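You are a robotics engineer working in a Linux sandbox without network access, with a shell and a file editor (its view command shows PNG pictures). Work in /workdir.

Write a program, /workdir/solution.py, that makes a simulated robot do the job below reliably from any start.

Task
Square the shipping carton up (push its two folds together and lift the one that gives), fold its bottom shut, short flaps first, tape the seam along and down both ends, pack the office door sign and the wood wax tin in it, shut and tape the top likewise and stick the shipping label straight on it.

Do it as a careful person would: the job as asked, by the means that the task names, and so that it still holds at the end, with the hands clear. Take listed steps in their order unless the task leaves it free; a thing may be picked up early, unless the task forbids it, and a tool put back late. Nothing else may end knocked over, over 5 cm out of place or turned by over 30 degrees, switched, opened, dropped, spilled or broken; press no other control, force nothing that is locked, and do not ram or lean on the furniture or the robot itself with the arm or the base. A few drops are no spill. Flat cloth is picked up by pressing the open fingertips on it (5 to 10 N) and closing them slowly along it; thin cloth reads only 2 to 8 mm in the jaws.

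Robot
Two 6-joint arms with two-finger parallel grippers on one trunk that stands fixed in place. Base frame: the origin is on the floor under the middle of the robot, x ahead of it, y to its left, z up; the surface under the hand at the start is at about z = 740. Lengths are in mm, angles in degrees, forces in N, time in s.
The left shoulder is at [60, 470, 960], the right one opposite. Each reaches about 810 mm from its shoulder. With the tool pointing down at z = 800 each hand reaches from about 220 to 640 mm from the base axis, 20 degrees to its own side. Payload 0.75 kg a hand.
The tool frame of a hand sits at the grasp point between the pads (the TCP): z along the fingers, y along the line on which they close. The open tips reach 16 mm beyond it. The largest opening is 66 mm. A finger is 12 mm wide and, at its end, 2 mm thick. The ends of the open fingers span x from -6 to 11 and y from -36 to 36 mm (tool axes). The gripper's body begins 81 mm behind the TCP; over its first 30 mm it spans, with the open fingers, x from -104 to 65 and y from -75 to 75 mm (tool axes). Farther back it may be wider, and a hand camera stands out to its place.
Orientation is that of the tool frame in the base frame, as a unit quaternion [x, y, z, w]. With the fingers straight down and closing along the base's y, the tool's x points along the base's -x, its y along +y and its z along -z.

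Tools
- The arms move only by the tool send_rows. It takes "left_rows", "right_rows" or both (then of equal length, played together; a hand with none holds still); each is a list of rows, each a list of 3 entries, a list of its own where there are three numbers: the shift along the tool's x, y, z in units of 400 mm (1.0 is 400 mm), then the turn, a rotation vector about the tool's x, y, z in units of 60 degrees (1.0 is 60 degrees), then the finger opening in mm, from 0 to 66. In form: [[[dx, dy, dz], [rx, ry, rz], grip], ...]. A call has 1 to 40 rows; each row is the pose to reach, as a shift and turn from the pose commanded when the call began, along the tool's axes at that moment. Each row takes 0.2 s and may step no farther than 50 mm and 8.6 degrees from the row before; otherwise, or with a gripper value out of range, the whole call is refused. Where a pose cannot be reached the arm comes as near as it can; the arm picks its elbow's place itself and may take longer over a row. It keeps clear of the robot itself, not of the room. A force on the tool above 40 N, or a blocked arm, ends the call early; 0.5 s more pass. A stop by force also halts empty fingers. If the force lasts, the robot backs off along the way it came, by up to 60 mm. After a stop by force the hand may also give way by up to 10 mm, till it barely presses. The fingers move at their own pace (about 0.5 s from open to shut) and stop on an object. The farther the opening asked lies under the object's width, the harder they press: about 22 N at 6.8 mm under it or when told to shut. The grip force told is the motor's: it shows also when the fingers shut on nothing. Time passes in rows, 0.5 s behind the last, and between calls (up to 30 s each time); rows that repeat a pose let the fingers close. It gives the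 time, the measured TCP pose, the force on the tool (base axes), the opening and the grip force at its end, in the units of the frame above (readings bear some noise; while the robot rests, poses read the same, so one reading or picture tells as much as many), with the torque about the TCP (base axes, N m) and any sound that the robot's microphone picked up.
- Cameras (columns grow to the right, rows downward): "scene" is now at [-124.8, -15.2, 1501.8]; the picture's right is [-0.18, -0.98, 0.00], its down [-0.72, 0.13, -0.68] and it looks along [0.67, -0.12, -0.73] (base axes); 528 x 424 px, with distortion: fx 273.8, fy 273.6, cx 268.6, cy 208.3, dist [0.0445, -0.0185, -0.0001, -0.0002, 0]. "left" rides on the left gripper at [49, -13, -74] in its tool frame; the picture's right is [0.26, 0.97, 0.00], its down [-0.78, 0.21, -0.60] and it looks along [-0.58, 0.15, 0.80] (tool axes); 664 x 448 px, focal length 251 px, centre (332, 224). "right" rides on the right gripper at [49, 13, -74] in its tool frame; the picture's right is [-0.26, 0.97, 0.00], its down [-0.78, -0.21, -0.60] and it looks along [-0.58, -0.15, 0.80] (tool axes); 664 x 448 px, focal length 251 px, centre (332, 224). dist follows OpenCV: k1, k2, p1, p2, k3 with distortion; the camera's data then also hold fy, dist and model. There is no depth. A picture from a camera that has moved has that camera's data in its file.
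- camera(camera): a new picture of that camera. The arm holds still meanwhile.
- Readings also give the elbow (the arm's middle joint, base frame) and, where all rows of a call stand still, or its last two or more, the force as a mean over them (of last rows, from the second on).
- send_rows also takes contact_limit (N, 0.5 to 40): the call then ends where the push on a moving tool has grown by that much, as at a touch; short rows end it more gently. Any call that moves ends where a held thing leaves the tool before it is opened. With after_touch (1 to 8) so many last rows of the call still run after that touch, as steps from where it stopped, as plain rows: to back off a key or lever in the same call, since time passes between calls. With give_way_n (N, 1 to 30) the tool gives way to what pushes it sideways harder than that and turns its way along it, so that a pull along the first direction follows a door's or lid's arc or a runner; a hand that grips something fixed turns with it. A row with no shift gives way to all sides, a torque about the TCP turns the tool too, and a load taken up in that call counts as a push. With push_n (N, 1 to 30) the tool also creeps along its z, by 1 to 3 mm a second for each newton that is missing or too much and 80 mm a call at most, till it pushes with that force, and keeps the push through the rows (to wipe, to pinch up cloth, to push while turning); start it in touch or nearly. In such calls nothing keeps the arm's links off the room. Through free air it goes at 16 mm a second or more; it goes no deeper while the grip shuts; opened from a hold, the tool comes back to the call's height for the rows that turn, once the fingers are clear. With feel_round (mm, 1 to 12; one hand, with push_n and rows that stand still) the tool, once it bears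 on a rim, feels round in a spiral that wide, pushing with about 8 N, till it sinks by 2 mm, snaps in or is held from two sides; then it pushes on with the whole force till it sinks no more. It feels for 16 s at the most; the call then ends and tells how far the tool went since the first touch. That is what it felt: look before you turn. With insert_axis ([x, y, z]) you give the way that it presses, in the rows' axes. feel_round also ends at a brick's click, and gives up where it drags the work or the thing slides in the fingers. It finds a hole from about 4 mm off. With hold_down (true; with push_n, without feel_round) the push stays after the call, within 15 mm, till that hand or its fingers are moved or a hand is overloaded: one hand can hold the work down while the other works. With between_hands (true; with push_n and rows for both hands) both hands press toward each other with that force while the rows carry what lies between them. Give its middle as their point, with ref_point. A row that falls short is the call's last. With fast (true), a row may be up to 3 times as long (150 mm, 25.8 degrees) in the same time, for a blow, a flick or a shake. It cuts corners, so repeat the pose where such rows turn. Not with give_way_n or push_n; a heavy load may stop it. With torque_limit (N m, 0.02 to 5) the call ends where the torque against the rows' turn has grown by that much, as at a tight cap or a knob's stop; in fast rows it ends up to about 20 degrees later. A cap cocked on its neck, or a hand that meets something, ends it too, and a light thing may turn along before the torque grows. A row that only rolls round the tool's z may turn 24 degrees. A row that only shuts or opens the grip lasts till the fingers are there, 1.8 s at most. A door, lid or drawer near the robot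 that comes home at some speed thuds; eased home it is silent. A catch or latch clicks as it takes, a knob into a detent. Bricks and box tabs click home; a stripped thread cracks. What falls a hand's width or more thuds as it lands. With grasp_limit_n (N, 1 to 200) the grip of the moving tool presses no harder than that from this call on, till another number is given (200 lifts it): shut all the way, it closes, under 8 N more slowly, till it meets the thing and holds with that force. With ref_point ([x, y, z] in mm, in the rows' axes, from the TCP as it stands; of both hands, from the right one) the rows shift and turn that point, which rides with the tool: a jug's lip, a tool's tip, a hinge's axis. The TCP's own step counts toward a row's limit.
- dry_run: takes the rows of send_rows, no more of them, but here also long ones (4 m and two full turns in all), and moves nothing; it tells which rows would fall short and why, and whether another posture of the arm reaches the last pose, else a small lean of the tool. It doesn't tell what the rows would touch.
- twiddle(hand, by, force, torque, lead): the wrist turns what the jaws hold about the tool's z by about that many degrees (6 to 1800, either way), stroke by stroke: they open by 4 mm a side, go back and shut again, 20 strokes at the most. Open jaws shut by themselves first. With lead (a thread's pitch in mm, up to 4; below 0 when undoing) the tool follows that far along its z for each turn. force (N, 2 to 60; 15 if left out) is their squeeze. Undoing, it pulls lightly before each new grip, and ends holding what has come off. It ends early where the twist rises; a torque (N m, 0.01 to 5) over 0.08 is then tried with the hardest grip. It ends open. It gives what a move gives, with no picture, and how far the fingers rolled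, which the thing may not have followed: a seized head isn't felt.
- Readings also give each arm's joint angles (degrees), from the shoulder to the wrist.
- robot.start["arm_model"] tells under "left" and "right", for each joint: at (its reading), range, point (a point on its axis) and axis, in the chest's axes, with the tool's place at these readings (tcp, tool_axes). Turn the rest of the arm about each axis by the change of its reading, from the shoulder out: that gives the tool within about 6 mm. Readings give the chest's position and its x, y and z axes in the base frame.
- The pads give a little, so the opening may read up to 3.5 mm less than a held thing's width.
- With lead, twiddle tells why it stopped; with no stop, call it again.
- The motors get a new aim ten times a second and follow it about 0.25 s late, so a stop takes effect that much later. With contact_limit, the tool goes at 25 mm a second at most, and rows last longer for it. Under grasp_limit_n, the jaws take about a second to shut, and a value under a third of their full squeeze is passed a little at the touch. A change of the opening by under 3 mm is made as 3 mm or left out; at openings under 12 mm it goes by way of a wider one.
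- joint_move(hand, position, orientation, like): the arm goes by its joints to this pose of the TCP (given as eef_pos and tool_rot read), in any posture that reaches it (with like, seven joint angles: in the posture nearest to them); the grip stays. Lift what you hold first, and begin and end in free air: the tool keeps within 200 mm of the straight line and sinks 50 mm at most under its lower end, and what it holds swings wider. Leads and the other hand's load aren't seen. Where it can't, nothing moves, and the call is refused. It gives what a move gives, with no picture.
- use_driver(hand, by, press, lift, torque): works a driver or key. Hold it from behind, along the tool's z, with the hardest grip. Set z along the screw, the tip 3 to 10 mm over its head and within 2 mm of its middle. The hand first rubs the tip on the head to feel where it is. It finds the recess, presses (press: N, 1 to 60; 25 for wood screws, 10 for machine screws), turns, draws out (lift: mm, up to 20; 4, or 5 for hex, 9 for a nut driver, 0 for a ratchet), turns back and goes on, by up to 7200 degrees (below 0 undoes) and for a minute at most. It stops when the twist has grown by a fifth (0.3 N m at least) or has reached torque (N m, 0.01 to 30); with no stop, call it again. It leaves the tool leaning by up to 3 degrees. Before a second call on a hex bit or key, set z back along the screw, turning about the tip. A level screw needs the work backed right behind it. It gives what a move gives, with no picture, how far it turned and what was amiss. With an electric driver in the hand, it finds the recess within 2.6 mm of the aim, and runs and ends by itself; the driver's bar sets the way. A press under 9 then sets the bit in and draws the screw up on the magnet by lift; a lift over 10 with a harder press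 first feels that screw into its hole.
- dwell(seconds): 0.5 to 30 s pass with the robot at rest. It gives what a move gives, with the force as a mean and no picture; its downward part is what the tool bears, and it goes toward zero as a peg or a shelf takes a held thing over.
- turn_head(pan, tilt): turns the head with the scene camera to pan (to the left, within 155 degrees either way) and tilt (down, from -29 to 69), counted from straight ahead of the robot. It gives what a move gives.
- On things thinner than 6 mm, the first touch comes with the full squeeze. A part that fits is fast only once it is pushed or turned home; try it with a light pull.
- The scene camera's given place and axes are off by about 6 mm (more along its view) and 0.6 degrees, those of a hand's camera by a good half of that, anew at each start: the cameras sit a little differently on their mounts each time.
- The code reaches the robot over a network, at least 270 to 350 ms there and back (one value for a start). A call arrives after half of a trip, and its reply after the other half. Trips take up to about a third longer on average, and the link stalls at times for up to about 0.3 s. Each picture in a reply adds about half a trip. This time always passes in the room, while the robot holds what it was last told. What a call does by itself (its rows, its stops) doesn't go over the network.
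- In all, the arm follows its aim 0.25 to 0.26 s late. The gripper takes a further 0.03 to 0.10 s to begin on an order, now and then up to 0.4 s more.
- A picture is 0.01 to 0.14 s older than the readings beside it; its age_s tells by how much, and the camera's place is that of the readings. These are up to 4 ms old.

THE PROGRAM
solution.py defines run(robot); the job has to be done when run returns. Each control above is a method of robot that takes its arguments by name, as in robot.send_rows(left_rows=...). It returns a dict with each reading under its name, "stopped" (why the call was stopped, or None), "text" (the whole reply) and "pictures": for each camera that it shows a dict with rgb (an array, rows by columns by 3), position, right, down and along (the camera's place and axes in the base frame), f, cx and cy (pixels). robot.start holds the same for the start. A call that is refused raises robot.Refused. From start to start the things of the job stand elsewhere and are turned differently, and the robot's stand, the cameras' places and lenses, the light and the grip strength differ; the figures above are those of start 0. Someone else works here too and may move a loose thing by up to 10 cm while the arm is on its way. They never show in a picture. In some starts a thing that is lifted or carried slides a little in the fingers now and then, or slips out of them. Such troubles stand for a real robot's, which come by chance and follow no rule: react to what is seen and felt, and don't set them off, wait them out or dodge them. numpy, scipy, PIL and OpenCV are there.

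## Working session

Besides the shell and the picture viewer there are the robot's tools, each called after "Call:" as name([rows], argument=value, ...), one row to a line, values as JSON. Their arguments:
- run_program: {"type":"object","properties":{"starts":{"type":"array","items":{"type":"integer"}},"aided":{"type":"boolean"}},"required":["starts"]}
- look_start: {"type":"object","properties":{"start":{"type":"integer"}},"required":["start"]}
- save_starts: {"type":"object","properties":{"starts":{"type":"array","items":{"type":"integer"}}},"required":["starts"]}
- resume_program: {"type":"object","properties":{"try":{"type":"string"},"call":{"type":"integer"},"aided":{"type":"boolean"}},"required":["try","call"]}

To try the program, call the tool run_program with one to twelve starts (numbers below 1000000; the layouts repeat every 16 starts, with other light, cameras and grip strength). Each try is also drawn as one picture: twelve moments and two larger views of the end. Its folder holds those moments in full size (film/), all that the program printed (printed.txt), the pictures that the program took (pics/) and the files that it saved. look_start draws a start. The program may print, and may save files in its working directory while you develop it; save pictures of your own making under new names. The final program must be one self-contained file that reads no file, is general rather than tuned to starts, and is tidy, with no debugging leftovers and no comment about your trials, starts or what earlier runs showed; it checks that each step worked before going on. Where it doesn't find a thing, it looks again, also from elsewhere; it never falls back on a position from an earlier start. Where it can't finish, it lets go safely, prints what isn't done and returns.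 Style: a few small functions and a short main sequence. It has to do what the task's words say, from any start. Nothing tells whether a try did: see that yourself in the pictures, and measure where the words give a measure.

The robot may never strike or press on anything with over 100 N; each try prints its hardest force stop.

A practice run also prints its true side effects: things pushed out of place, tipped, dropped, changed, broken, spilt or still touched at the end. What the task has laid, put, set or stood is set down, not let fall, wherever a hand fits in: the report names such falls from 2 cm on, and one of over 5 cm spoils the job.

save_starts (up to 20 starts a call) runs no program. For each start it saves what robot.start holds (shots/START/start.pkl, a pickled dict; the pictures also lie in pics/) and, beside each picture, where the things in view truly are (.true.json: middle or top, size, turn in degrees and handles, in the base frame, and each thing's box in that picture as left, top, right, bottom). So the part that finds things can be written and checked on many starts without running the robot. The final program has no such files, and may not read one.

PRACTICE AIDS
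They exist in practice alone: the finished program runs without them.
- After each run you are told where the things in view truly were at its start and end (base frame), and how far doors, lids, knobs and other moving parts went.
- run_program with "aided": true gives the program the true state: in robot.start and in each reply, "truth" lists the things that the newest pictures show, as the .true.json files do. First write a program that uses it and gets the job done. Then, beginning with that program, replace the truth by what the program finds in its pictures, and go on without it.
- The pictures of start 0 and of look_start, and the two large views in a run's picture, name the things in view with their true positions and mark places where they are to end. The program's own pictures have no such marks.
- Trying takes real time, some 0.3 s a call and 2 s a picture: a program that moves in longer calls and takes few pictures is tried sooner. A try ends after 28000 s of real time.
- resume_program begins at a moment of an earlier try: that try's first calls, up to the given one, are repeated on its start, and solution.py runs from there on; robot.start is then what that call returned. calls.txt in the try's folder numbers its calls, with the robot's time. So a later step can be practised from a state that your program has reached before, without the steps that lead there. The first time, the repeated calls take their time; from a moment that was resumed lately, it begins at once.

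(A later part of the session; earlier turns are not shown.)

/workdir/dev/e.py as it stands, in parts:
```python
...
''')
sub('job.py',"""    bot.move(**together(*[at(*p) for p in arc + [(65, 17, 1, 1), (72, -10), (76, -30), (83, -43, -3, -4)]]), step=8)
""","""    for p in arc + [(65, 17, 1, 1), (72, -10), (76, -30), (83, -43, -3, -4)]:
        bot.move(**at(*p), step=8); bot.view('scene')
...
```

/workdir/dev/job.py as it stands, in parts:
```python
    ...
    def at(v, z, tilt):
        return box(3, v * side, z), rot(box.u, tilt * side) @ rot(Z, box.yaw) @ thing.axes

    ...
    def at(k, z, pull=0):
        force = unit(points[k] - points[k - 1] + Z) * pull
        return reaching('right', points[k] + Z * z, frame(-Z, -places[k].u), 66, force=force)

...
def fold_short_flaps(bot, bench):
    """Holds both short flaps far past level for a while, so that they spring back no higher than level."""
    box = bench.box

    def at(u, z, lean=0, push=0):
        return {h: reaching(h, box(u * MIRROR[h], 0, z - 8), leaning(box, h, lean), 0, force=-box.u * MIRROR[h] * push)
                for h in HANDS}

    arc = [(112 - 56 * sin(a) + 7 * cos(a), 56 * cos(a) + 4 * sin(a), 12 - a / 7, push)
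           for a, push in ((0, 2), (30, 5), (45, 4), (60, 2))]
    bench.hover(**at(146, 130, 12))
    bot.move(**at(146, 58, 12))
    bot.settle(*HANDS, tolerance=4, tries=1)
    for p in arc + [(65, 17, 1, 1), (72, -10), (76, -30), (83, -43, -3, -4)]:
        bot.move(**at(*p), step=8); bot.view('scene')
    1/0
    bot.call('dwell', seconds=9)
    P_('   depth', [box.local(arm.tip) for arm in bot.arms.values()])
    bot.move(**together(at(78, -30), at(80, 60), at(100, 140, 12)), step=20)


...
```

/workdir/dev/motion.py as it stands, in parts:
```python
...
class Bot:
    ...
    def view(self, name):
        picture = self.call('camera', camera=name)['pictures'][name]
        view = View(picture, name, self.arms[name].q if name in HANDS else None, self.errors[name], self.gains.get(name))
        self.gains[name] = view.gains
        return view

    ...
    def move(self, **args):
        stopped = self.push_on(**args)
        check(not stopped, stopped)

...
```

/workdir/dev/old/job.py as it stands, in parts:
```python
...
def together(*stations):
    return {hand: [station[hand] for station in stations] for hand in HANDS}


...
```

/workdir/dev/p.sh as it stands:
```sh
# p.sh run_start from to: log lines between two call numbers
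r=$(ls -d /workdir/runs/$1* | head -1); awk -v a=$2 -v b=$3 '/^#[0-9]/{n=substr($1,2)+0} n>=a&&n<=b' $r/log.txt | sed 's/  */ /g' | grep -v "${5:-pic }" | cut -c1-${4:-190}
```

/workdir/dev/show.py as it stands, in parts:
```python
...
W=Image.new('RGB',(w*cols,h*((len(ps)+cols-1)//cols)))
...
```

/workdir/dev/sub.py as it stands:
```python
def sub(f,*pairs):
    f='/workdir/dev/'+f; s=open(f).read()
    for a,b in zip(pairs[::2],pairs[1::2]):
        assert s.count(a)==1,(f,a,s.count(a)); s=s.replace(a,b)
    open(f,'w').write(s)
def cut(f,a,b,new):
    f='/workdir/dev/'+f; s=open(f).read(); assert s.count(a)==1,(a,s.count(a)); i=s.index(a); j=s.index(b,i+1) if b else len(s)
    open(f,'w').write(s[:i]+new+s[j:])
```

```bash
cd /workdir/dev; python3 - <<'E'
from sub import sub
sub('job.py',"""    for p in arc + [(65, 17, 1, 1), (72, -10), (76, -30), (83, -43, -3, -4)]:
        bot.move(**at(*p), step=8); bot.view('scene')
    1/0
""","""    bot.move(**together(*[at(*p) for p in arc + [(65, 17, 1, 1), (72, -10), (76, -30), (83, -43, -3, -4)]]), step=8)
""")
E
sh p.sh 068_start0 225 345 200 XXX | cut -c1-180
```

```text
#225 516s carry L[270 10 1039] e[-5 -1 -7] F[-3 6 -2] w40 R[405 -193 1026] e[0 -2 -20] F[0 0 -1] w40 Bbf=-1 C[380 -19 866] y148 t90 fbf=-1 ftf=1 lbf=1 lw=87
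#226 521s carton L[246 338 1063] e[-1 -2 -2] F[2 -1 3] w40 R[245 -464 1067] e[0 1 -1] F[2 1 2] w40 Bbf=-1 C[380 -19 866] y148 t90 fbf=-1 lbf=1 lw=87
#227 523s carton L[242 430 1070] e[2 0 0] F[1 -1 2] w40 R[230 -490 1070] e[0 0 0] F[2 0 2] w40 Bbf=-1 C[380 -19 866] y148 t90 lbf=1 lw=87
#228 pic scene
 CARTON inverted 0.87 [332 -89 -32 88 -1 4 -1 -3] err [-5 -6 0] Bbf=-1 C[380 -19 866] y148 t90 lbf=1 lw=87
=== 5 shut and tape the bottom #228 523s
#229 pic scene
 CARTON inverted 0.86 [331 -89 -32 87 -2 3 -1 -3] err [-5 -6 0] Bbf=-1 C[380 -19 866] y148 t90 lbf=1 lw=87
#230 pic scene
 CARTON inverted 0.87 [331 -89 -32 87 -2 3 -1 -3] err [-5 -6 0] Bbf=-1 C[380 -19 866] y148 t90 lbf=1 lw=87
#231 531s spread_flaps L[294 208 1058] e[0 5 -10] F[-1 3 -2] w0 R[299 -189 1057] e[0 -4 -8] F[-3 -2 -2] w0 Bbf=-1 C[380 -19 866] y148 t90 fbf=-1 ftf=1 lbf=1 lw=87
#232 537s spread_flaps L[346 -10 1050] e[1 5 -15] F[-1 5 -1] w0 R[312 -137 1057] e[1 -3 -8] F[-4 -3 -1] w0 Bbf=-1 C[380 -19 866] y148 t90 fbf=-1 ftf=1 lbf=1 lw=87
#233 538s spread_flaps L[351 -38 1050] e[0 5 -15] F[-2 5 -1] w0 R[313 -137 1057] e[2 -3 -8] F[-3 -2 -2] w0 Bbf=-1 C[380 -19 866] y148 t90 fbf=-1 ftf=1 lbf=1 lw=87
#234 pic scene
#235 540s spread_flaps L[354 -40 968] e[-3 3 -14] F[-2 6 -1] w0 R[306 -133 972] e[2 0 -10] F[5 3 1] w0 Bbf=-1 C[380 -19 866] y148 t90 fbf=-1 ftf=1 lbf=1 lw=87
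#236 541s spread_flaps L[356 -45 976] e[-1 -2 -6] F[-2 6 -2] w0 R[305 -134 978] e[0 0 -3] F[4 3 0] w0 Bbf=-1 C[380 -19 866] y148 t90 fbf=-1 ftf=1 lbf=1 lw=87
#237 546s spread_flaps L[377 -20 976] e[-18 -21 -1] F[0 -9 3] w0 R[273 -167 980] e[-2 5 2] F[6 8 -1] w0 Bbf=-20 Btf=1 C[376 -26 866] y138 t90 fbf=-22 ftf=-1 lbf=1 lw=95
#238 549s spread_flaps L[373 -35 1085] e[7 -6 -12] F[2 -6 1] w0 R[293 -149 1097] e[-4 0 1] F[-4 -2 -1] w0 Bbf=-8 Btf=1 C[384 -24 866] y138 t90 fbf=-8 lbf=1 lw=93
#239 554s carton L[310 176 1080] e[0 -4 -9] F[1 -3 1] w0 R[243 -428 1076] e[1 1 0] F[1 0 1] w0 Bbf=-8 Btf=1 C[384 -24 866] y138 t90 fbf=-8 lbf=1 lw=93
#240 560s carton L[248 401 1071] e[0 -2 -1] F[1 -2 2] w0 R[232 -489 1068] e[2 1 -2] F[1 0 1] w0 Bbf=-8 C[384 -24 866] y138 t90 lbf=1 lw=93
#241 561s carton L[242 428 1069] e[2 -2 -1] F[1 -1 1] w0 R[231 -489 1068] e[1 1 -2] F[2 1 1] w0 Bbf=-8 Btf=1 C[384 -24 866] y138 t90 lbf=1 lw=93
#242 pic scene
 CARTON inverted 0.87 [331 -89 -43 93 -9 3 -7 -3] err [-4 -6 -1] Bbf=-8 Btf=1 C[384 -24 866] y138 t90 lbf=1 lw=93
#243 568s fold_short_flaps L[230 246 1057] e[-1 4 -8] F[-1 1 -2] w0 R[412 -233 1053] e[0 -3 -8] F[-4 -2 -2] w0 Bbf=-8 Btf=1 C[384 -24 866] y138 t90 fbf=-8 lbf=1 lw=93
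#244 574s fold_short_flaps L[223 59 1050] e[0 4 -10] F[-1 4 -1] w0 R[441 -193 1050] e[1 -3 -9] F[-4 -2 -2] w0 Bbf=-8 Btf=1 C[384 -24 866] y138 t90 fbf=-8 lbf=1 lw=93
#245 576s fold_short_flaps L[223 15 1047] e[2 2 -11] F[-1 5 -2] w0 R[441 -192 1050] e[1 -2 -8] F[-4 -3 -2] w0 Bbf=-8 Btf=1 C[384 -24 866] y138 t90 fbf=-8 lbf=1 lw=93
#246 pic scene
#247 578s fold_short_flaps L[222 12 982] e[1 -1 -5] F[1 0 2] w0 R[441 -192 969] e[0 -2 -17] F[5 3 1] w0 Bbf=-8 Btf=1 C[384 -24 866] y138 t90 fbf=-8 lbf=1 lw=93
#248 580s fold_short_flaps L[221 13 980] e[1 1 -7] F[1 -3 1] w0 R[441 -191 978] e[0 -1 -9] F[5 3 0] w0 Bbf=-8 Btf=1 C[384 -24 866] y138 t90 fbf=-8 lbf=1 lw=93
#249 586s fold_short_flaps L[270 -31 884] e[7 3 0] F[3 -2 2] w0 R[389 -142 894] e[-11 12 8] F[-1 3 4] w0 Bbf=-8 Btf=1 C[384 -25 866] y138 t90 fbf=-8 lbf=143 lw=91 rbf=149
 depth [array([-86.2, 0.7, -53.9]), array([ 81.8, 0. , -44.4])]
#251 599s fold_short_flaps L[256 -19 1055] e[1 0 -14] F[3 -7 3] w0 R[404 -156 1067] e[-3 3 -1] F[-5 -3 -4] w0 Bbf=-7 Btf=1 C[381 -22 866] y138 t90 fbf=-8 lbf=88 lw=91 rbf=92
#252 605s carton L[246 180 1064] e[-2 -3 -8] F[2 -3 1] w0 R[265 -428 1069] e[2 0 -2] F[2 2 2] w0 Bbf=-7 Btf=1 C[381 -22 866] y138 t90 fbf=-8 lbf=88 lw=91 rbf=92
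#253 611s carton L[243 383 1068] e[1 -1 -2] F[2 0 1] w0 R[229 -491 1070] e[-1 -1 0] F[2 1 2] w0 Bbf=-7 C[381 -22 866] y138 t90 fbf=-8 lbf=88 lw=91 rbf=92
#254 613s carton L[239 429 1068] e[-1 -1 -2] F[1 -1 2] w0 R[229 -491 1069] e[-1 -1 -1] F[1 0 1] w0 Bbf=-7 C[381 -22 866] y138 t90 lbf=88 lw=91
#255 pic scene
 CARTON inverted 0.89 [324 -84 -43 90 -8 90 -7 91] err [-6 -5 -1] Bbf=-7 C[381 -22 866] y138 t90 lbf=88 lw=91
#256 620s shut_long_flaps L[315 244 1053] e[-2 4 -9] F[-2 2 -1] w0 R[238 -203 1047] e[0 -4 -8] F[-2 -2 -2] w0 Bbf=-7 Btf=1 C[381 -22 866] y138 t90 fbf=-8 lbf=88 lw=91 rbf=92
#257 627s shut_long_flaps L[392 55 1042] e[-1 5 -14] F[-2 4 -1] w0 R[239 -181 1047] e[1 -3 -7] F[-2 -1 -1] w0 Bbf=-7 Btf=1 C[381 -22 866] y138 t90 fbf=-8 lbf=88 lw=91 rbf=92
#258 629s shut_long_flaps L[409 13 1040] e[0 4 -14] F[-3 4 -1] w0 R[239 -181 1047] e[1 -3 -7] F[-2 -2 -1] w0 Bbf=-7 Btf=1 C[381 -22 866] y138 t90 fbf=-8 lbf=88 lw=91 rbf=92
#259 pic scene
#260 632s shut_long_flaps L[416 12 964] e[1 4 -13] F[-4 5 -1] w0 R[236 -177 975] e[2 0 -2] F[0 0 2] w0 Bbf=-7 Btf=1 C[381 -22 866] y138 t90 fbf=-8 lbf=88 lw=91 rbf=92
#261 633s shut_long_flaps L[414 8 968] e[0 0 -9] F[-2 4 -2] w0 Bbf=-7 Btf=1 C[381 -22 866] y138 t90 fbf=-8 lbf=88 lw=91 rbf=92
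#262 640s shut_long_flaps L[336 -53 933] e[17 4 12] F[2 2 6] w0 R[321 -107 931] e[-8 5 10] F[-4 -3 16] w0 Bbf=90 Btf=-5 C[378 -14 866] y144 t90 fbf=88 ftf=6 lbf=90 lw=91 rbf=92
#263 643s shut_long_flaps L[294 -37 939] e[17 4 -1] F[4 1 3] w45 Bbf=90 Btf=-6 C[379 -13 866] y144 t90 fbf=80 ftf=8 lbf=90 lw=91 rbf=92
#264 644s shut_long_flaps L[284 -40 938] e[7 1 -2] F[4 0 1] w45 Bbf=90 Btf=-6 C[379 -13 866] y144 t90 fbf=82 ftf=8 lbf=90 lw=91 rbf=92
#265 645s shut_long_flaps L[275 -44 941] e[-2 -4 2] F[3 -2 2] w44 Bbf=90 Btf=-6 C[379 -13 866] y144 t90 fbf=81 ftf=8 lbf=90 lw=91 rbf=92
#266 647s shut_long_flaps L[268 -42 931] e[-5 -12 29] F[2 0 15] w44 Bbf=90 Btf=-6 C[379 -13 866] y144 t90 fbf=90 ftf=8 lbf=91 lw=91 rbf=92
#267 650s shut_long_flaps R[376 -172 1033] e[-1 3 -21] F[0 0 -4] w0 Bbf=90 Btf=-3 C[377 -16 866] y144 t90 fbf=90 ftf=4 lbf=91 lw=91 rbf=92
#268 653s shut_long_flaps R[232 -485 1067] e[2 5 -3] F[1 0 1] w0 Bbf=90 Btf=-2 C[376 -16 867] y144 t90 fbf=90 ftf=4 lbf=91 lw=91 rbf=92
#269 pic scene
 CARTON inverted 0.74 [323 -86 -35 89 90 90 90 90] Bbf=90 Btf=-2 fbf=90 ftf=4 lbf=91 lw=91 rbf=92
#270 pic scene
 SIGHT tape gun scene 0.79 [433 -521 5] None
#271 660s close_in R[325 -520 951] e[-1 1 -2] F[1 -1 3] w60 Bbf=90 Btf=-2 fbf=90 ftf=4 lbf=91 lw=91 rbf=92
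#272 665s close_in R[385 -540 868] e[-6 2 -5] F[-2 0 1] w60 Bbf=90 Btf=-2 fbf=90 ftf=4 lbf=91 lw=91 rbf=92
#273 pic right
 SIGHT tape gun right 0.75 [433 -519 5] err [-10. -5.1 0.2]
#274 667s take_gun R[389 -541 800] e[-2 -1 -1] F[1 1 1] w60 Bbf=90 Btf=-2 fbf=90 lbf=91 lw=91 rbf=92
#275 668s take_gun R[388 -538 798] e[-4 2 -3] F[-1 1 0] w60 Bbf=90 Btf=-2 fbf=90 lbf=91 lw=91 rbf=92
#276 669s take_gun R[389 -538 799] e[-2 2 -2] F[-2 1 1] w60 Bbf=90 Btf=-2 fbf=90 lbf=91 lw=91 rbf=92
#277 670s take_gun R[392 -539 800] e[0 1 -1] F[-2 0 -1] w60 Bbf=90 Btf=-2 fbf=90 lbf=91 lw=91 rbf=92
#278 672s take_gun R[393 -542 766] e[1 -2 3] F[-2 1 3] w60 Bbf=90 Btf=-2 fbf=90 lbf=91 lw=91 rbf=92
#279 674s take_gun R[395 -542 766] e[3 -2 3] F[-3 1 3] w22 Bbf=90 Btf=-2 fbf=90 lbf=91 lw=91 rbf=92
#280 678s take_gun R[394 -541 1029] e[3 -1 -14] F[1 0 -8] w22 Bbf=90 Btf=-2 fbf=90 lbf=91 lw=91 rbf=92
#281 685s lay_tape R[462 -403 1087] e[-3 -4 -18] F[-3 -1 -6] w22 Bbf=90 Btf=-2 fbf=90 lbf=91 lw=91 rbf=92
#282 692s lay_tape R[530 -264 1139] e[1 -4 -20] F[-5 -2 -6] w22 Bbf=90 Btf=-2 fbf=90 lbf=91 lw=91 rbf=92
#283 694s lay_tape R[540 -238 1147] e[0 -2 -20] F[-6 -2 -7] w22 Bbf=90 Btf=-2 fbf=90 lbf=91 lw=91 rbf=92
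#284 pic right
#285 pic scene
 GRIP [ 50.6 -47.8 -6.5 -0.8 -1.3 -1.6] [ 6.9 1.2 -8.3]
#286 697s lay_tape R[578 -259 982] e[-4 0 -21] F[-8 -1 -5] w22 Bbf=90 Btf=-2 fbf=90 lbf=91 lw=91 rbf=92
 roller (155, -38) [149 -4 -46] 
 ! heard: rip
#287 700s lay_tape R[560 -242 978] e[13 -23 -32] F[13 -3 -5] w22 Bbf=90 fbf=90 lbf=91 lw=91 rbf=92
 roller (122, -38) [120 2 -44] 
 ! heard: rip
#288 703s lay_tape R[550 -231 1025] e[13 -17 -36] F[3 -2 -7] w23 Bbf=90 fbf=90 lbf=91 lw=91 rbf=92
 roller (122, -4) [112 3 -8] 
 ! heard: rip, rip
#289 706s lay_tape R[522 -209 1084] e[13 -11 -23] F[9 0 -1] w23 Bbf=90 fbf=90 lbf=91 lw=91 rbf=92
 roller (120, 14) [103 6 22] 
#290 708s lay_tape R[474 -190 1092] e[8 -5 -23] F[7 2 -2] w22 Bbf=90 fbf=90 lbf=91 lw=91 rbf=92
 roller (104, 12) [119 -15 -9] 
 ! heard: rip
#291 713s lay_tape R[394 -120 1105] e[29 -19 -21] F[10 -1 -4] w25 Bbf=90 Btf=3 fbf=90 lbf=91 lw=91 rbf=92
 roller (40, 12) [87 -6 -7] 
#292 716s hold_aside L[259 47 992] e[-19 -10 -1] F[2 -4 0] w44 Bbf=90 Btf=1 fbf=90 lbf=90 lw=91 rbf=92
#293 722s hold_aside L[288 29 987] e[-4 4 -11] F[-2 3 -1] w0 Bbf=89 Btf=1 fbf=90 lbf=90 lw=91 rbf=92
#294 729s hold_aside L[318 6 980] e[-5 3 -11] F[-2 4 -1] w0 Bbf=89 Btf=1 fbf=90 lbf=90 lw=91 rbf=92
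#295 735s hold_aside L[351 -18 971] e[-4 3 -13] F[-3 4 -1] w0 Bbf=89 Btf=1 fbf=90 lbf=90 lw=91 rbf=92
#296 737s hold_aside L[355 -23 971] e[-6 1 -12] F[-3 2 0] w0 Bbf=89 Btf=1 fbf=90 lbf=90 lw=91 rbf=92
#297 738s hold_aside L[362 -29 945] e[5 2 -1] F[0 -1 5] w0 Bbf=89 Btf=1 fbf=90 lbf=90 lw=91 rbf=92
#298 739s hold_aside L[354 -32 944] e[-2 -1 -3] F[1 -1 4] w0 Bbf=89 Btf=1 fbf=90 lbf=90 lw=91 rbf=92
#299 742s hold_aside L[357 -31 931] e[6 -9 32] F[2 3 24] w0 Bbf=89 Btf=1 fbf=90 lbf=91 lw=92 rbf=92
#300 746s lay_tape R[278 -35 1114] e[4 -3 -9] F[0 -5 -1] w25 Bbf=90 Btf=1 fbf=90 lbf=91 lw=92 rbf=92
 roller (-40, 12) [-31 3 4] 
 ! heard: snap
#301 751s lay_tape R[185 28 1095] e[1 0 -13] F[1 -6 -3] w24 Bbf=90 Btf=1 fbf=90 lbf=91 lw=92 rbf=92
 roller (-100, 12) [-99 0 -1] 
#302 754s lay_tape R[141 58 1070] e[2 -2 -15] F[1 -6 -3] w24 Bbf=90 Btf=1 fbf=90 lbf=91 lw=92 rbf=92
 roller (-118, 12) [-117 0 -4] 
#303 755s lay_tape R[136 63 1071] e[3 -2 -14] F[1 -7 -3] w24 Bbf=90 Btf=1 fbf=90 lbf=91 lw=92 rbf=92
 roller (-126, 12) [-123 1 -2] 
#304 756s lay_tape R[128 68 1071] e[2 0 -14] F[1 -7 -3] w24 Bbf=90 Btf=1 fbf=90 lbf=91 lw=92 rbf=92
 roller (-134, 12) [-133 2 -2] 
#305 758s lay_tape R[120 72 1072] e[2 -1 -13] F[2 -7 -4] w24 Bbf=90 Btf=1 fbf=90 lbf=91 lw=92 rbf=92
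 roller (-142, 12) [-141 0 -2] 
#306 759s lay_tape R[113 76 1071] e[1 -1 -14] F[2 -8 -3] w23 Bbf=90 Btf=1 fbf=90 lbf=91 lw=92 rbf=92
 roller (-150, 12) [-149 -1 -2] 
#307 760s lay_tape R[107 81 1072] e[1 -1 -14] F[3 -8 -4] w23 Bbf=90 Btf=1 fbf=90 lbf=91 lw=92 rbf=92
 roller (-158, 12) [-156 0 -2] 
#308 763s lay_tape R[131 75 1045] e[-5 1 -12] F[0 1 -2] w22 Bbf=90 Btf=1 fbf=90 lbf=91 lw=92 rbf=92
 roller (-122, -2) [-97 6 8] 
 ! heard: rip
#309 766s lay_tape R[131 75 998] e[2 1 1] F[-1 2 6] w25 Bbf=90 Btf=1 fbf=90 lbf=91 lw=92 rbf=92
 roller (-122, -55) [-87 9 -25] 
#310 771s lay_tape R[198 9 1167] e[-5 8 -27] F[1 3 -3] w22 Bbf=90 Btf=1 fbf=90 lbf=91 lw=92 rbf=92
#311 773s lay_tape L[348 -35 992] e[-4 -1 -29] F[0 1 -1] w0 Bbf=90 fbf=90 lbf=91 lw=92 rbf=92
 ! heard: snap
#312 778s return_gun R[292 -254 1113] e[1 3 -9] F[1 3 -2] w22 Bbf=90 fbf=90 lbf=91 lw=92 rbf=92
#313 782s return_gun R[359 -469 1057] e[-3 0 -6] F[0 0 -2] w22 Bbf=90 fbf=90 lbf=90 lw=92 rbf=92
#314 784s return_gun R[384 -538 1034] e[-3 3 -8] F[-1 1 -2] w22 Bbf=90 fbf=90 lbf=90 lw=92 rbf=92
#315 787s return_gun R[384 -541 849] e[-3 0 -4] F[1 0 -2] w22 Bbf=90 fbf=90 lbf=90 lw=92 rbf=92
#316 pic right
#317 pic scene
 GRIP [ 47.8 -54.3 -15.2 -2.6 -1.7 -3.2] [ -6.5 5.2 -10.5]
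#318 791s return_gun R[373 -540 777] e[-8 4 -6] F[-1 2 -1] w22 Bbf=90 fbf=90 lbf=90 lw=92 rbf=92
#319 792s return_gun R[380 -542 780] e[-1 1 -3] F[-2 1 -5] w22 Bbf=90 fbf=90 lbf=90 lw=92 rbf=92
#320 793s return_gun R[381 -546 781] e[1 -2 -3] F[-1 -1 -6] w22 Bbf=90 fbf=90 lbf=90 lw=92 rbf=92
#321 795s return_gun R[384 -545 755] e[3 -2 5] F[-4 2 3] w22 Bbf=90 fbf=90 lbf=90 lw=92 rbf=92
#322 797s return_gun R[385 -546 755] e[4 -3 5] F[-3 0 4] w60 Bbf=90 fbf=90 lbf=90 lw=92 rbf=92
#323 799s return_gun R[387 -546 878] e[6 -3 -1] F[0 0 -2] w60 Bbf=90 fbf=90 lbf=90 lw=92 rbf=92
#324 803s carton L[291 195 1038] e[-2 -2 -8] F[2 -3 2] w0 R[306 -518 973] e[-4 1 -7] F[0 0 -2] w60 Bbf=90 fbf=90 lbf=90 lw=92 rbf=92
#325 807s carton L[241 427 1067] e[1 -3 -3] F[2 -2 2] w0 R[227 -490 1060] e[-3 0 -10] F[-1 -1 -3] w60 Bbf=90
#326 pic scene
 CARTON inverted 0.75 [296 -37 -25 89 75 90 79 90] Bbf=90
 CARTON inverted 0.75 [296 -37 -25 89 75 90 79 90] Bbf=90
#327 815s look R[410 -218 977] e[-4 -3 -9] F[-4 -2 0] w60 Bbf=90 fbf=90 lbf=90 lw=92 rbf=92
#328 818s look R[479 -120 943] e[-1 -3 -12] F[-5 -2 0] w60 Bbf=90 fbf=90 lbf=90 lw=92 rbf=92
#329 pic right
#330 820s look R[480 -119 1007] e[0 -2 -28] F[0 0 -2] w60 Bbf=90 C[336 39 866] y155 t90 fbf=90 ftf=2 lbf=90 lw=92 rbf=92
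=== 6 turn the carton over #330 820s
#331 826s carton R[309 -375 1055] e[3 1 -4] F[3 0 1] w60 Bbf=90 C[336 39 866] y155 t90 fbf=90 lbf=90 lw=92 rbf=92
#332 828s carton R[232 -488 1071] e[2 2 1] F[1 0 2] w60 Bbf=90 C[336 39 866] y155 t90
#333 pic scene
 CARTON upright 0.75 [300 -38 -25 91 1 1 1 0] err [-7 -6 0] Bbf=90 C[336 39 866] y155 t90
=== 7 spread its top flaps #333 828s
#334 pic scene
 CARTON upright 0.75 [300 -38 -25 91 1 1 0 0] err [-7 -6 0] C[336 39 866] y155 t90
#335 834s spread_flaps L[276 226 1024] e[-1 6 -7] F[-1 2 -2] w0 R[268 -206 1007] e[-1 -5 -7] F[-2 -3 -1] w0 C[336 39 866] y155 t90 ftf=2 lw=92
#336 839s spread_flaps L[311 26 980] e[-1 5 -13] F[-1 4 0] w0 R[285 -90 981] e[-1 -4 -10] F[-4 -4 0] w0 C[336 39 866] y155 t90 ftf=2 lw=92
#337 840s spread_flaps L[311 12 980] e[-3 2 -11] F[-2 3 -1] w0 R[284 -90 982] e[-2 -3 -9] F[-3 -4 -1] w0 C[336 39 866] y155 t90 ftf=2 lw=92
#338 pic scene
#339 842s spread_flaps L[320 10 933] e[0 0 25] F[-9 17 24] w0 R[282 -83 933] e[2 4 25] F[-1 -7 33] w0 Btf=-3 C[338 41 866] y155 t90 ftf=4 lw=92
#340 844s spread_flaps L[319 7 933] e[0 -1 -9] F[0 -1 1] w0 R[281 -84 933] e[-3 -3 -10] F[-2 -2 0] w0 STOP row 1 (right hand): the force on the tool passed its limit C[337 39 866] 
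*** TROUBLE stopped in row 1 (right hand): the force on the tool passed its limit at 41 N (the readings are from after the stop); the commanded pose is now the measured one
#341 845s back_off L[319 8 934] e[0 0 -9] F[0 0 0] w30 C[342 51 866] y156 t90 ftf=4 lw=92
#342 848s back_off L[309 20 1009] e[3 4 -21] F[0 0 -2] w30 C[341 52 866] y156 t90 ftf=2 lw=92
#343 849s back_off R[282 -82 934] e[-1 -2 -9] F[0 -1 2] w30 Btf=2 C[337 43 873] y156 t92 ftf=1 lw=92
#344 851s back_off R[295 -92 1007] e[-2 -3 -23] F[0 -1 -2] w30 Btf=2 C[339 48 866] y156 t90 ftf=2 lw=92
```

```bash
cd /workdir/dev; sh p.sh 068_start15 272 322 150 XXX | sed 's/Bbf=.*//' | grep -v hold_aside; python3 show.py 068_start0 326,329 2 0.9; cp /tmp/m.png /tmp/a.png; python3 show.py 068_start15 318,321 2 0.9; python3 -c "
from PIL import Image
a,b=Image.open('/tmp/a.png'),Image.open('/tmp/m.png'); W=Image.new('RGB',(a.width,a.height+b.height)); W.paste(a,(0,0)); W.paste(b,(0,a.height)); W.save('/tmp/m.png')"
```

```text
#272 644s take_gun R[338 -617 1032] e[0 0 -11] F[0 0 -6] w22 
#273 649s lay_tape R[441 -435 1090] e[-4 -3 -16] F[-3 0 -6] w22 
#274 655s lay_tape R[550 -250 1141] e[3 -5 -22] F[-6 -1 -6] w22 
#275 656s lay_tape R[559 -234 1147] e[3 -4 -21] F[-6 -1 -6] w22 
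#276 pic right
#277 pic scene
 GRIP [ 49.2 -44.8 -9.8 -1.9 -0.1 -1.9] [ 0.6 8.2 -0.2]
#278 660s lay_tape R[596 -247 981] e[-3 0 -22] F[-9 0 -5] w22 
 roller (155, -38) [150 -2 -46] box moved [5 3 -1]
 ! heard: rip
#279 662s lay_tape R[576 -230 977] e[14 -22 -32] F[12 -3 -5] w22 
 roller (122, -38) [119 1 -43] box moved [5 1 -1]
 ! heard: rip
#280 665s lay_tape R[564 -222 1023] e[12 -19 -36] F[7 -3 -6] w23 
 roller (122, -4) [112 1 -8] box moved [4 0 -1]
 ! heard: rip
#281 668s lay_tape R[539 -199 1077] e[15 -13 -27] F[9 0 -1] w23 
 roller (120, 14) [103 6 18] box moved [4 0 -1]
 ! heard: rip
#282 670s lay_tape R[487 -178 1087] e[6 -2 -25] F[6 2 -3] w22 
 roller (104, 12) [113 -14 -11] box moved [3 0 -1]
 ! heard: rip
#283 676s lay_tape R[407 -115 1101] e[29 -19 -22] F[11 0 -3] w25 
 roller (40, 12) [84 -7 -8] box moved [1 -5 -1]
#292 708s lay_tape R[292 -32 1112] e[5 -3 -8] F[0 -4 0] w25 
 roller (-40, 12) [-31 5 6] box moved [-57 25 15]
 ! heard: snap
#293 713s lay_tape R[200 26 1091] e[4 -2 -14] F[1 -6 -2] w24 
 roller (-100, 12) [-96 0 -1] box moved [-57 24 15]
#294 716s lay_tape R[154 56 1068] e[3 -2 -15] F[1 -5 -3] w24 
 roller (-118, 12) [-116 0 -4] box moved [-57 24 15]
#295 717s lay_tape R[148 60 1068] e[4 -2 -15] F[1 -5 -2] w24 
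 roller (-126, 12) [-123 0 -3] box moved [-57 24 15]
#296 718s lay_tape R[142 66 1068] e[5 -1 -15] F[2 -6 -2] w24 
 roller (-134, 12) [-131 2 -3] box moved [-57 24 15]
#297 719s lay_tape R[134 69 1067] e[4 -1 -15] F[2 -7 -3] w24 
 roller (-142, 12) [-139 0 -3] box moved [-57 24 15]
#298 720s lay_tape R[127 75 1068] e[4 0 -15] F[2 -6 -3] w24 
 roller (-150, 12) [-148 1 -3] box moved [-57 24 15]
#299 722s lay_tape R[120 78 1068] e[4 -1 -14] F[1 -7 -4] w24 
 roller (-158, 12) [-156 0 -3] box moved [-57 24 15]
#300 724s lay_tape R[143 72 1043] e[-5 2 -11] F[-1 2 -1] w22 
 roller (-122, -2) [-96 6 11] box moved [-57 24 15]
#301 727s lay_tape R[146 70 996] e[4 1 1] F[0 2 6] w26 
 roller (-122, -55) [-84 8 -24] box moved [-57 24 15]
#302 732s lay_tape R[212 8 1161] e[-2 7 -30] F[0 0 -6] w22 
#303 734s lay_tape L[365 -27 992] e[-7 -2 -26] F[0 0 -2] w0 
#304 739s return_gun R[272 -281 1113] e[1 2 -8] F[2 2 -2] w22 
#305 744s return_gun R[320 -541 1052] e[-2 1 -6] F[0 0 -3] w22 
#306 746s return_gun R[334 -619 1030] e[-3 0 -9] F[0 -1 -4] w22 
#307 749s return_gun R[335 -618 846] e[-2 2 -3] F[0 0 -2] w22 
#308 pic right
#309 pic scene
 GRIP [ 47.1 -51.6 -17.7 -3.4 -0.7 -3.8] [-2.8 -6.7 -3.5]
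#310 752s return_gun R[327 -617 776] e[-4 6 -5] F[-1 0 -2] w22 
#311 754s return_gun R[330 -623 777] e[-1 0 -4] F[0 1 -4] w22 
#312 755s return_gun R[331 -623 778] e[0 0 -3] F[1 1 -6] w22 
#313 757s return_gun R[332 -625 755] e[1 -2 8] F[-9 4 13] w22 
#314 760s return_gun R[330 -621 756] e[-1 2 9] F[-5 3 8] w59 
#315 761s return_gun R[333 -627 876] e[1 -4 -1] F[-1 0 -2] w60 
#316 766s carton L[322 130 1027] e[0 -3 -11] F[2 -3 1] w0 R[275 -551 979] e[-4 2 -8] F[-1 1 -2] w60 
#317 771s carton L[241 428 1069] e[1 -2 -1] F[2 -1 3] w0 R[228 -490 1062] e[-2 0 -8] F[0 -2 -3] w60 C[322 44 866] y163 t90 fbf=90
#318 pic scene
 CARTON inverted 0.72 [296 -26 -16 91 90 90 90 90] err [-6 4 1] C[322 44 866] y163 t90 fbf=90
 CARTON inverted 0.72 [296 -26 -16 91 90 90 90 90] err [-6 4 1] C[322 44 866] y163 t90 fbf=90
#319 777s look R[405 -216 980] e[-1 -5 -11] F[-3 -2 -2] w60 
#320 780s look R[489 -83 939] e[-1 -4 -14] F[-5 -3 -1] w60 
#321 pic right
#322 782s look R[491 -81 1020] e[2 -2 -13] F[-7 -3 -2] w60 
=== 6 turn the carton over #322 782s
/workdir/runs/068_start0 2
/workdir/runs/068_start15 2
```

View /tmp/m.png

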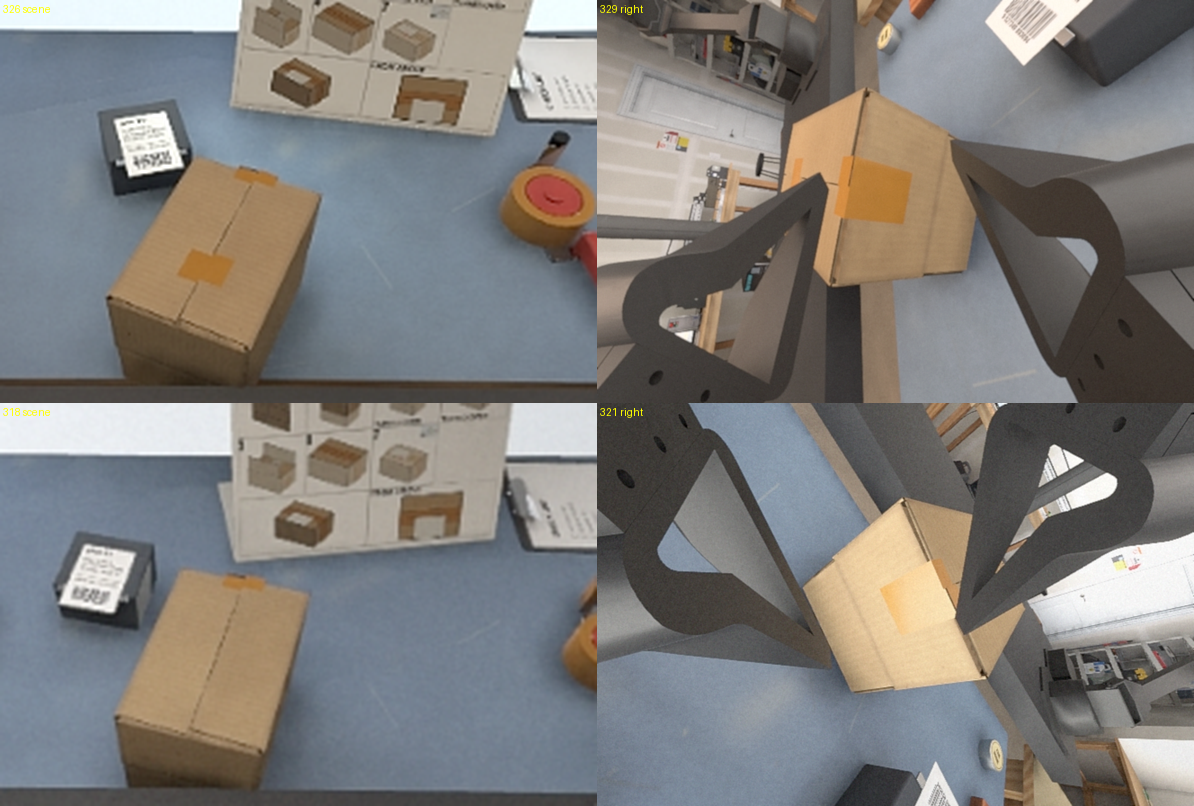

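```bash
cd /workdir/dev; ls -t old | head -30; grep -l "def lay_tape\|def tape" old/* ; for r in 055 056 057 058 059 060 061; do echo $r; grep -c roller /workdir/runs/${r}_*/log.txt /workdir/runs/${r}_*/printed.txt; done
```

```text
dbg.py
job.py
vision.py
motion.py
core.py
old/job.py
055
/workdir/runs/055_start9/log.txt:0
/workdir/runs/055_start9/printed.txt:0
056
/workdir/runs/056_start9/log.txt:0
/workdir/runs/056_start9/printed.txt:0
057
/workdir/runs/057_start9/log.txt:0
/workdir/runs/057_start9/printed.txt:0
058
/workdir/runs/058_start9/log.txt:12
/workdir/runs/058_start9/printed.txt:0
059
/workdir/runs/059_start9/log.txt:0
/workdir/runs/059_start9/printed.txt:0
060
/workdir/runs/060_start9/log.txt:12
/workdir/runs/060_start9/printed.txt:0
061
/workdir/runs/061_start9/log.txt:0
/workdir/runs/061_start9/printed.txt:0
```

```bash
cd /workdir/dev; sed -n '/^ROLLER/,/the label/p' old/job.py; grep -E "roller|heard|GRIP|grip" /workdir/runs/058_start9/log.txt | cut -c1-150; echo;  grep -E "roller|heard|GRIP|grip" /workdir/runs/060_start9/log.txt | cut -c1-150; grep -l roller /workdir/runs/*/log.txt /workdir/runs/*/printed.txt
```

```text
ROLLER = V(141.5, -50.5, 0)


class Taper:
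    """The tape gun in the right hand."""

    def __init__(self, bot, box):
        self.bot, self.box, self.bias = bot, box, np.zeros(3)
        self.measure()

    def measure(self):
        pitch, x, z = tgrip(self.bot)
        self.axes, self.point = rot(Y, -pitch) @ frame(-Z, -Y), V(x, -17, z)

    def pose(self, u, z, slope, along=0, up=0):
        """The tool's pose with the roller at (u, z) on the seam, pushing with (along, up), the gun rising at that slope."""
        box = self.box
        x, y = box.u * cos(slope) - Z * sin(slope), box.u * sin(slope) + Z * cos(slope)
        G, roller = np.column_stack([x, y, np.cross(x, y)]), box(u, 0, z)
        p = roller + G @ (self.point - ROLLER)
        p, R = loaded('right', p, G @ self.axes, (box.u * along + Z * up, roller), (Z * 5, p + (roller - p) * .42))
        return p + box(*self.bias) - box.o, R

    def roller(self):
        p, R = self.bot.right.pose
        return self.box.local(p + R @ self.axes.T @ (ROLLER - self.point))

    def go(self, *station, fix=(0, .7, 0), step=6, turn=3, hold=0):
        self.bot.move(right=self.pose(*station), step=step, turn=turn, hold=hold)
        self.bias -= (self.roller() - V(station[0], 0, station[1])) * V(*fix)
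        P_('    roller', self.roller(), tgrip(self.bot))
        return self.roller()


def gun_grasp(gun):
    return gun(-43.4, -17, 23), rot(gun.v, -33) @ frame(-Z, -gun.v)


def take_gun(bot, gun):
    p, R = gun_grasp(gun)
    bot.fly(right=(p + Z * 110, R, 56))
    bot.move(right=(p + Z * 35,))
    bot.settle('right')
    bot.move(right=(p,), step=10)
    bot.move(right=(None, None, 0), hold=4)
    bot.move(right=[(p + Z * 60,), (p + Z * 280,)], step=15)


def return_gun(bot, gun):
    p, R = gun_grasp(gun)
    bot.fly(right=(p + Z * 280, R))
    bot.move(right=(p + Z * 90,), step=20)
    bot.move(right=(p + Z * 2,), step=6, hold=1)
    bot.move(right=(None, None, 56), hold=2)
    bot.move(right=(p + Z * 130,))


def hold_aside(bot, box):
    """Moves the left hand off the seam, to hold the carton down by the far flap."""
    R = frame(-Z + bearing(box.yaw - 65), -bearing(box.yaw + 25))
    p = bot.left.pose[0]
    bot.move(left=[(p + Z * 40,), (p + Z * 60 - box.u * 40 + box.v * 100,)], step=20)
    bot.fly(left=tip_at(box(0, 62, 50), R, 0))
    bot.move(left=tip_at(box(0, 54, 14), R))
    bot.settle('left', tolerance=3, tries=1)
    bot.move(left=loaded('left', *tip_at(box(0, 54, -3), R)[:2], (-Z * 14, box(0, 54))), step=6)


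def lay_tape(bot, box, push=7):
    """Rolls the tape up the far end wall, along the seam and down the near end wall."""
    gun = Taper(bot, box)
    bot.fly(right=gun.pose(200, 60, 100))
    bot.picture('right')
    gun.measure()
    gun.go(155, -38, 135, fix=(.5, .8, .8), step=20, turn=6)
    bot.picture('right')
    gun.go(122, -38, 135, -push, fix=(0, .7, .5), hold=1)
    wall = gun.go(122, -4, 130, -push)[0]
    for z in range(14, 60, 8):
        if gun.go(120, z, 118, -push)[0] < wall - 8:
            break
    gun.bias[2] *= .5
    gun.go(104, 12, 100, 0, -push)
    gun.go(40, 12, 80, 0, -push)
    bot.picture('scene'); bot.picture('right')
    hold_aside(bot, box)
    gun.go(-40, 12, 70, 0, -push)
    top = gun.go(-100, 12, 55, 0, -push)[2]
    for u in range(-118, -165, -8):
        if gun.go(u, 12, 42, 0, -push)[2] < top - 9:
            break
    gun.go(-122, -2, 30, push)
    gun.go(-122, -55, 28, push)
    bot.picture('scene'); bot.picture('right')
    bot.move(right=[gun.pose(*s) for s in ((-150, -55, 28), (-175, -45, 40), (-170, 10, 55), (-120, 70, 70))], step=15)
    bot.move(left=(bot.left.pose[0] + Z * 90,))
    roller [150.5  -4.6 -56.2] [ 39.2 -42.3   1.2]
   ! heard: rip
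    roller [119.2  -0.6 -53.3] [ 39.  -42.    0.7]
   ! heard: snap, rip, rip
    roller [114.4   2.   -7. ] [ 39.2 -41.6   0.9]
   ! heard: rip
    roller [90.5  7.  18.6] [ 40.6 -42.8   0.4]
    roller [105.5  -3.9   4.8] [ 42.  -45.5  -0. ]
   ! heard: rip, rip, rip, rip
    roller [49.7 -0.7  6.3] [ 40.5 -43.5   0.2]
   ! heard: rip, rip
    roller [-29.3  -3.8   6.5] [ 41.1 -41.7  -0.1]
   ! heard: rip, rip, rip, rip
    roller [-89.8  -0.6   5.7] [ 40.7 -40.8  -0.6]
    roller [-108.8    2.1    4.4] [ 40.9 -40.8  -0.2]
    roller [-124.6   -5.2   -6.9] [ 41.5 -40.4  -0.3]
   ! heard: rip
    roller [-106.1    4.8   -1.1] [ 39.5 -44.6  -0.3]
   ! heard: rip, snap, rip
    roller [-104.6    2.6  -50.4] [ 38.8 -43.7  -1.3]
   ! heard: snap

    roller [150.6  -3.7 -45.8] [ 32.6 -41.3   1.9]
   ! heard: rip
    roller [117.2  -0.2 -43. ] [ 33.1 -40.6   1.8]
   ! heard: rip
    roller [114.4   2.1  -5.7] [ 33.  -40.1   2. ]
   ! heard: rip
    roller [88.   3.5 17.7] [ 33.5 -40.7   1.7]
    roller [104.5  -2.2   4.4] [ 35.2 -43.1   0.9]
   ! heard: rip, rip, rip
    roller [48.4 -1.   5.4] [ 34.5 -40.9   1.3]
   ! heard: rip, rip
    roller [-29.6  -4.    6.2] [ 35.8 -39.6   0.7]
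   ! heard: rip, rip, rip, rip
    roller [-90.9   0.2   5.2] [ 35.5 -38.9   0.2]
    roller [-109.5    1.2    3.8] [ 35.5 -38.1   0.3]
    roller [-125.    -3.9   -4.8] [ 35.5 -38.4   0. ]
   ! heard: rip
    roller [-104.     4.8   -0.3] [ 31.7 -43.   -0.2]
   ! heard: rip, snap, rip
    roller [-103.3    2.8  -47. ] [ 31.6 -42.1   0.2]
   ! heard: snap
/workdir/runs/032_start9/log.txt
/workdir/runs/033_start9/log.txt
/workdir/runs/034_start9/log.txt
/workdir/runs/035_start9/log.txt
/workdir/runs/036_start9/log.txt
/workdir/runs/037_start9/log.txt
/workdir/runs/038_start9/log.txt
/workdir/runs/039_start9/log.txt
/workdir/runs/040_start9/log.txt
/workdir/runs/043_start9/log.txt
/workdir/runs/044_start9/log.txt
/workdir/runs/058_start9/log.txt
/workdir/runs/060_start9/log.txt
/workdir/runs/066_start0/log.txt
/workdir/runs/067_start0/log.txt
/workdir/runs/067_start15/log.txt
/workdir/runs/067_start8/log.txt
/workdir/runs/068_start0/log.txt
/workdir/runs/068_start15/log.txt
/workdir/runs/038_start9/printed.txt
/workdir/runs/044_start9/printed.txt
```

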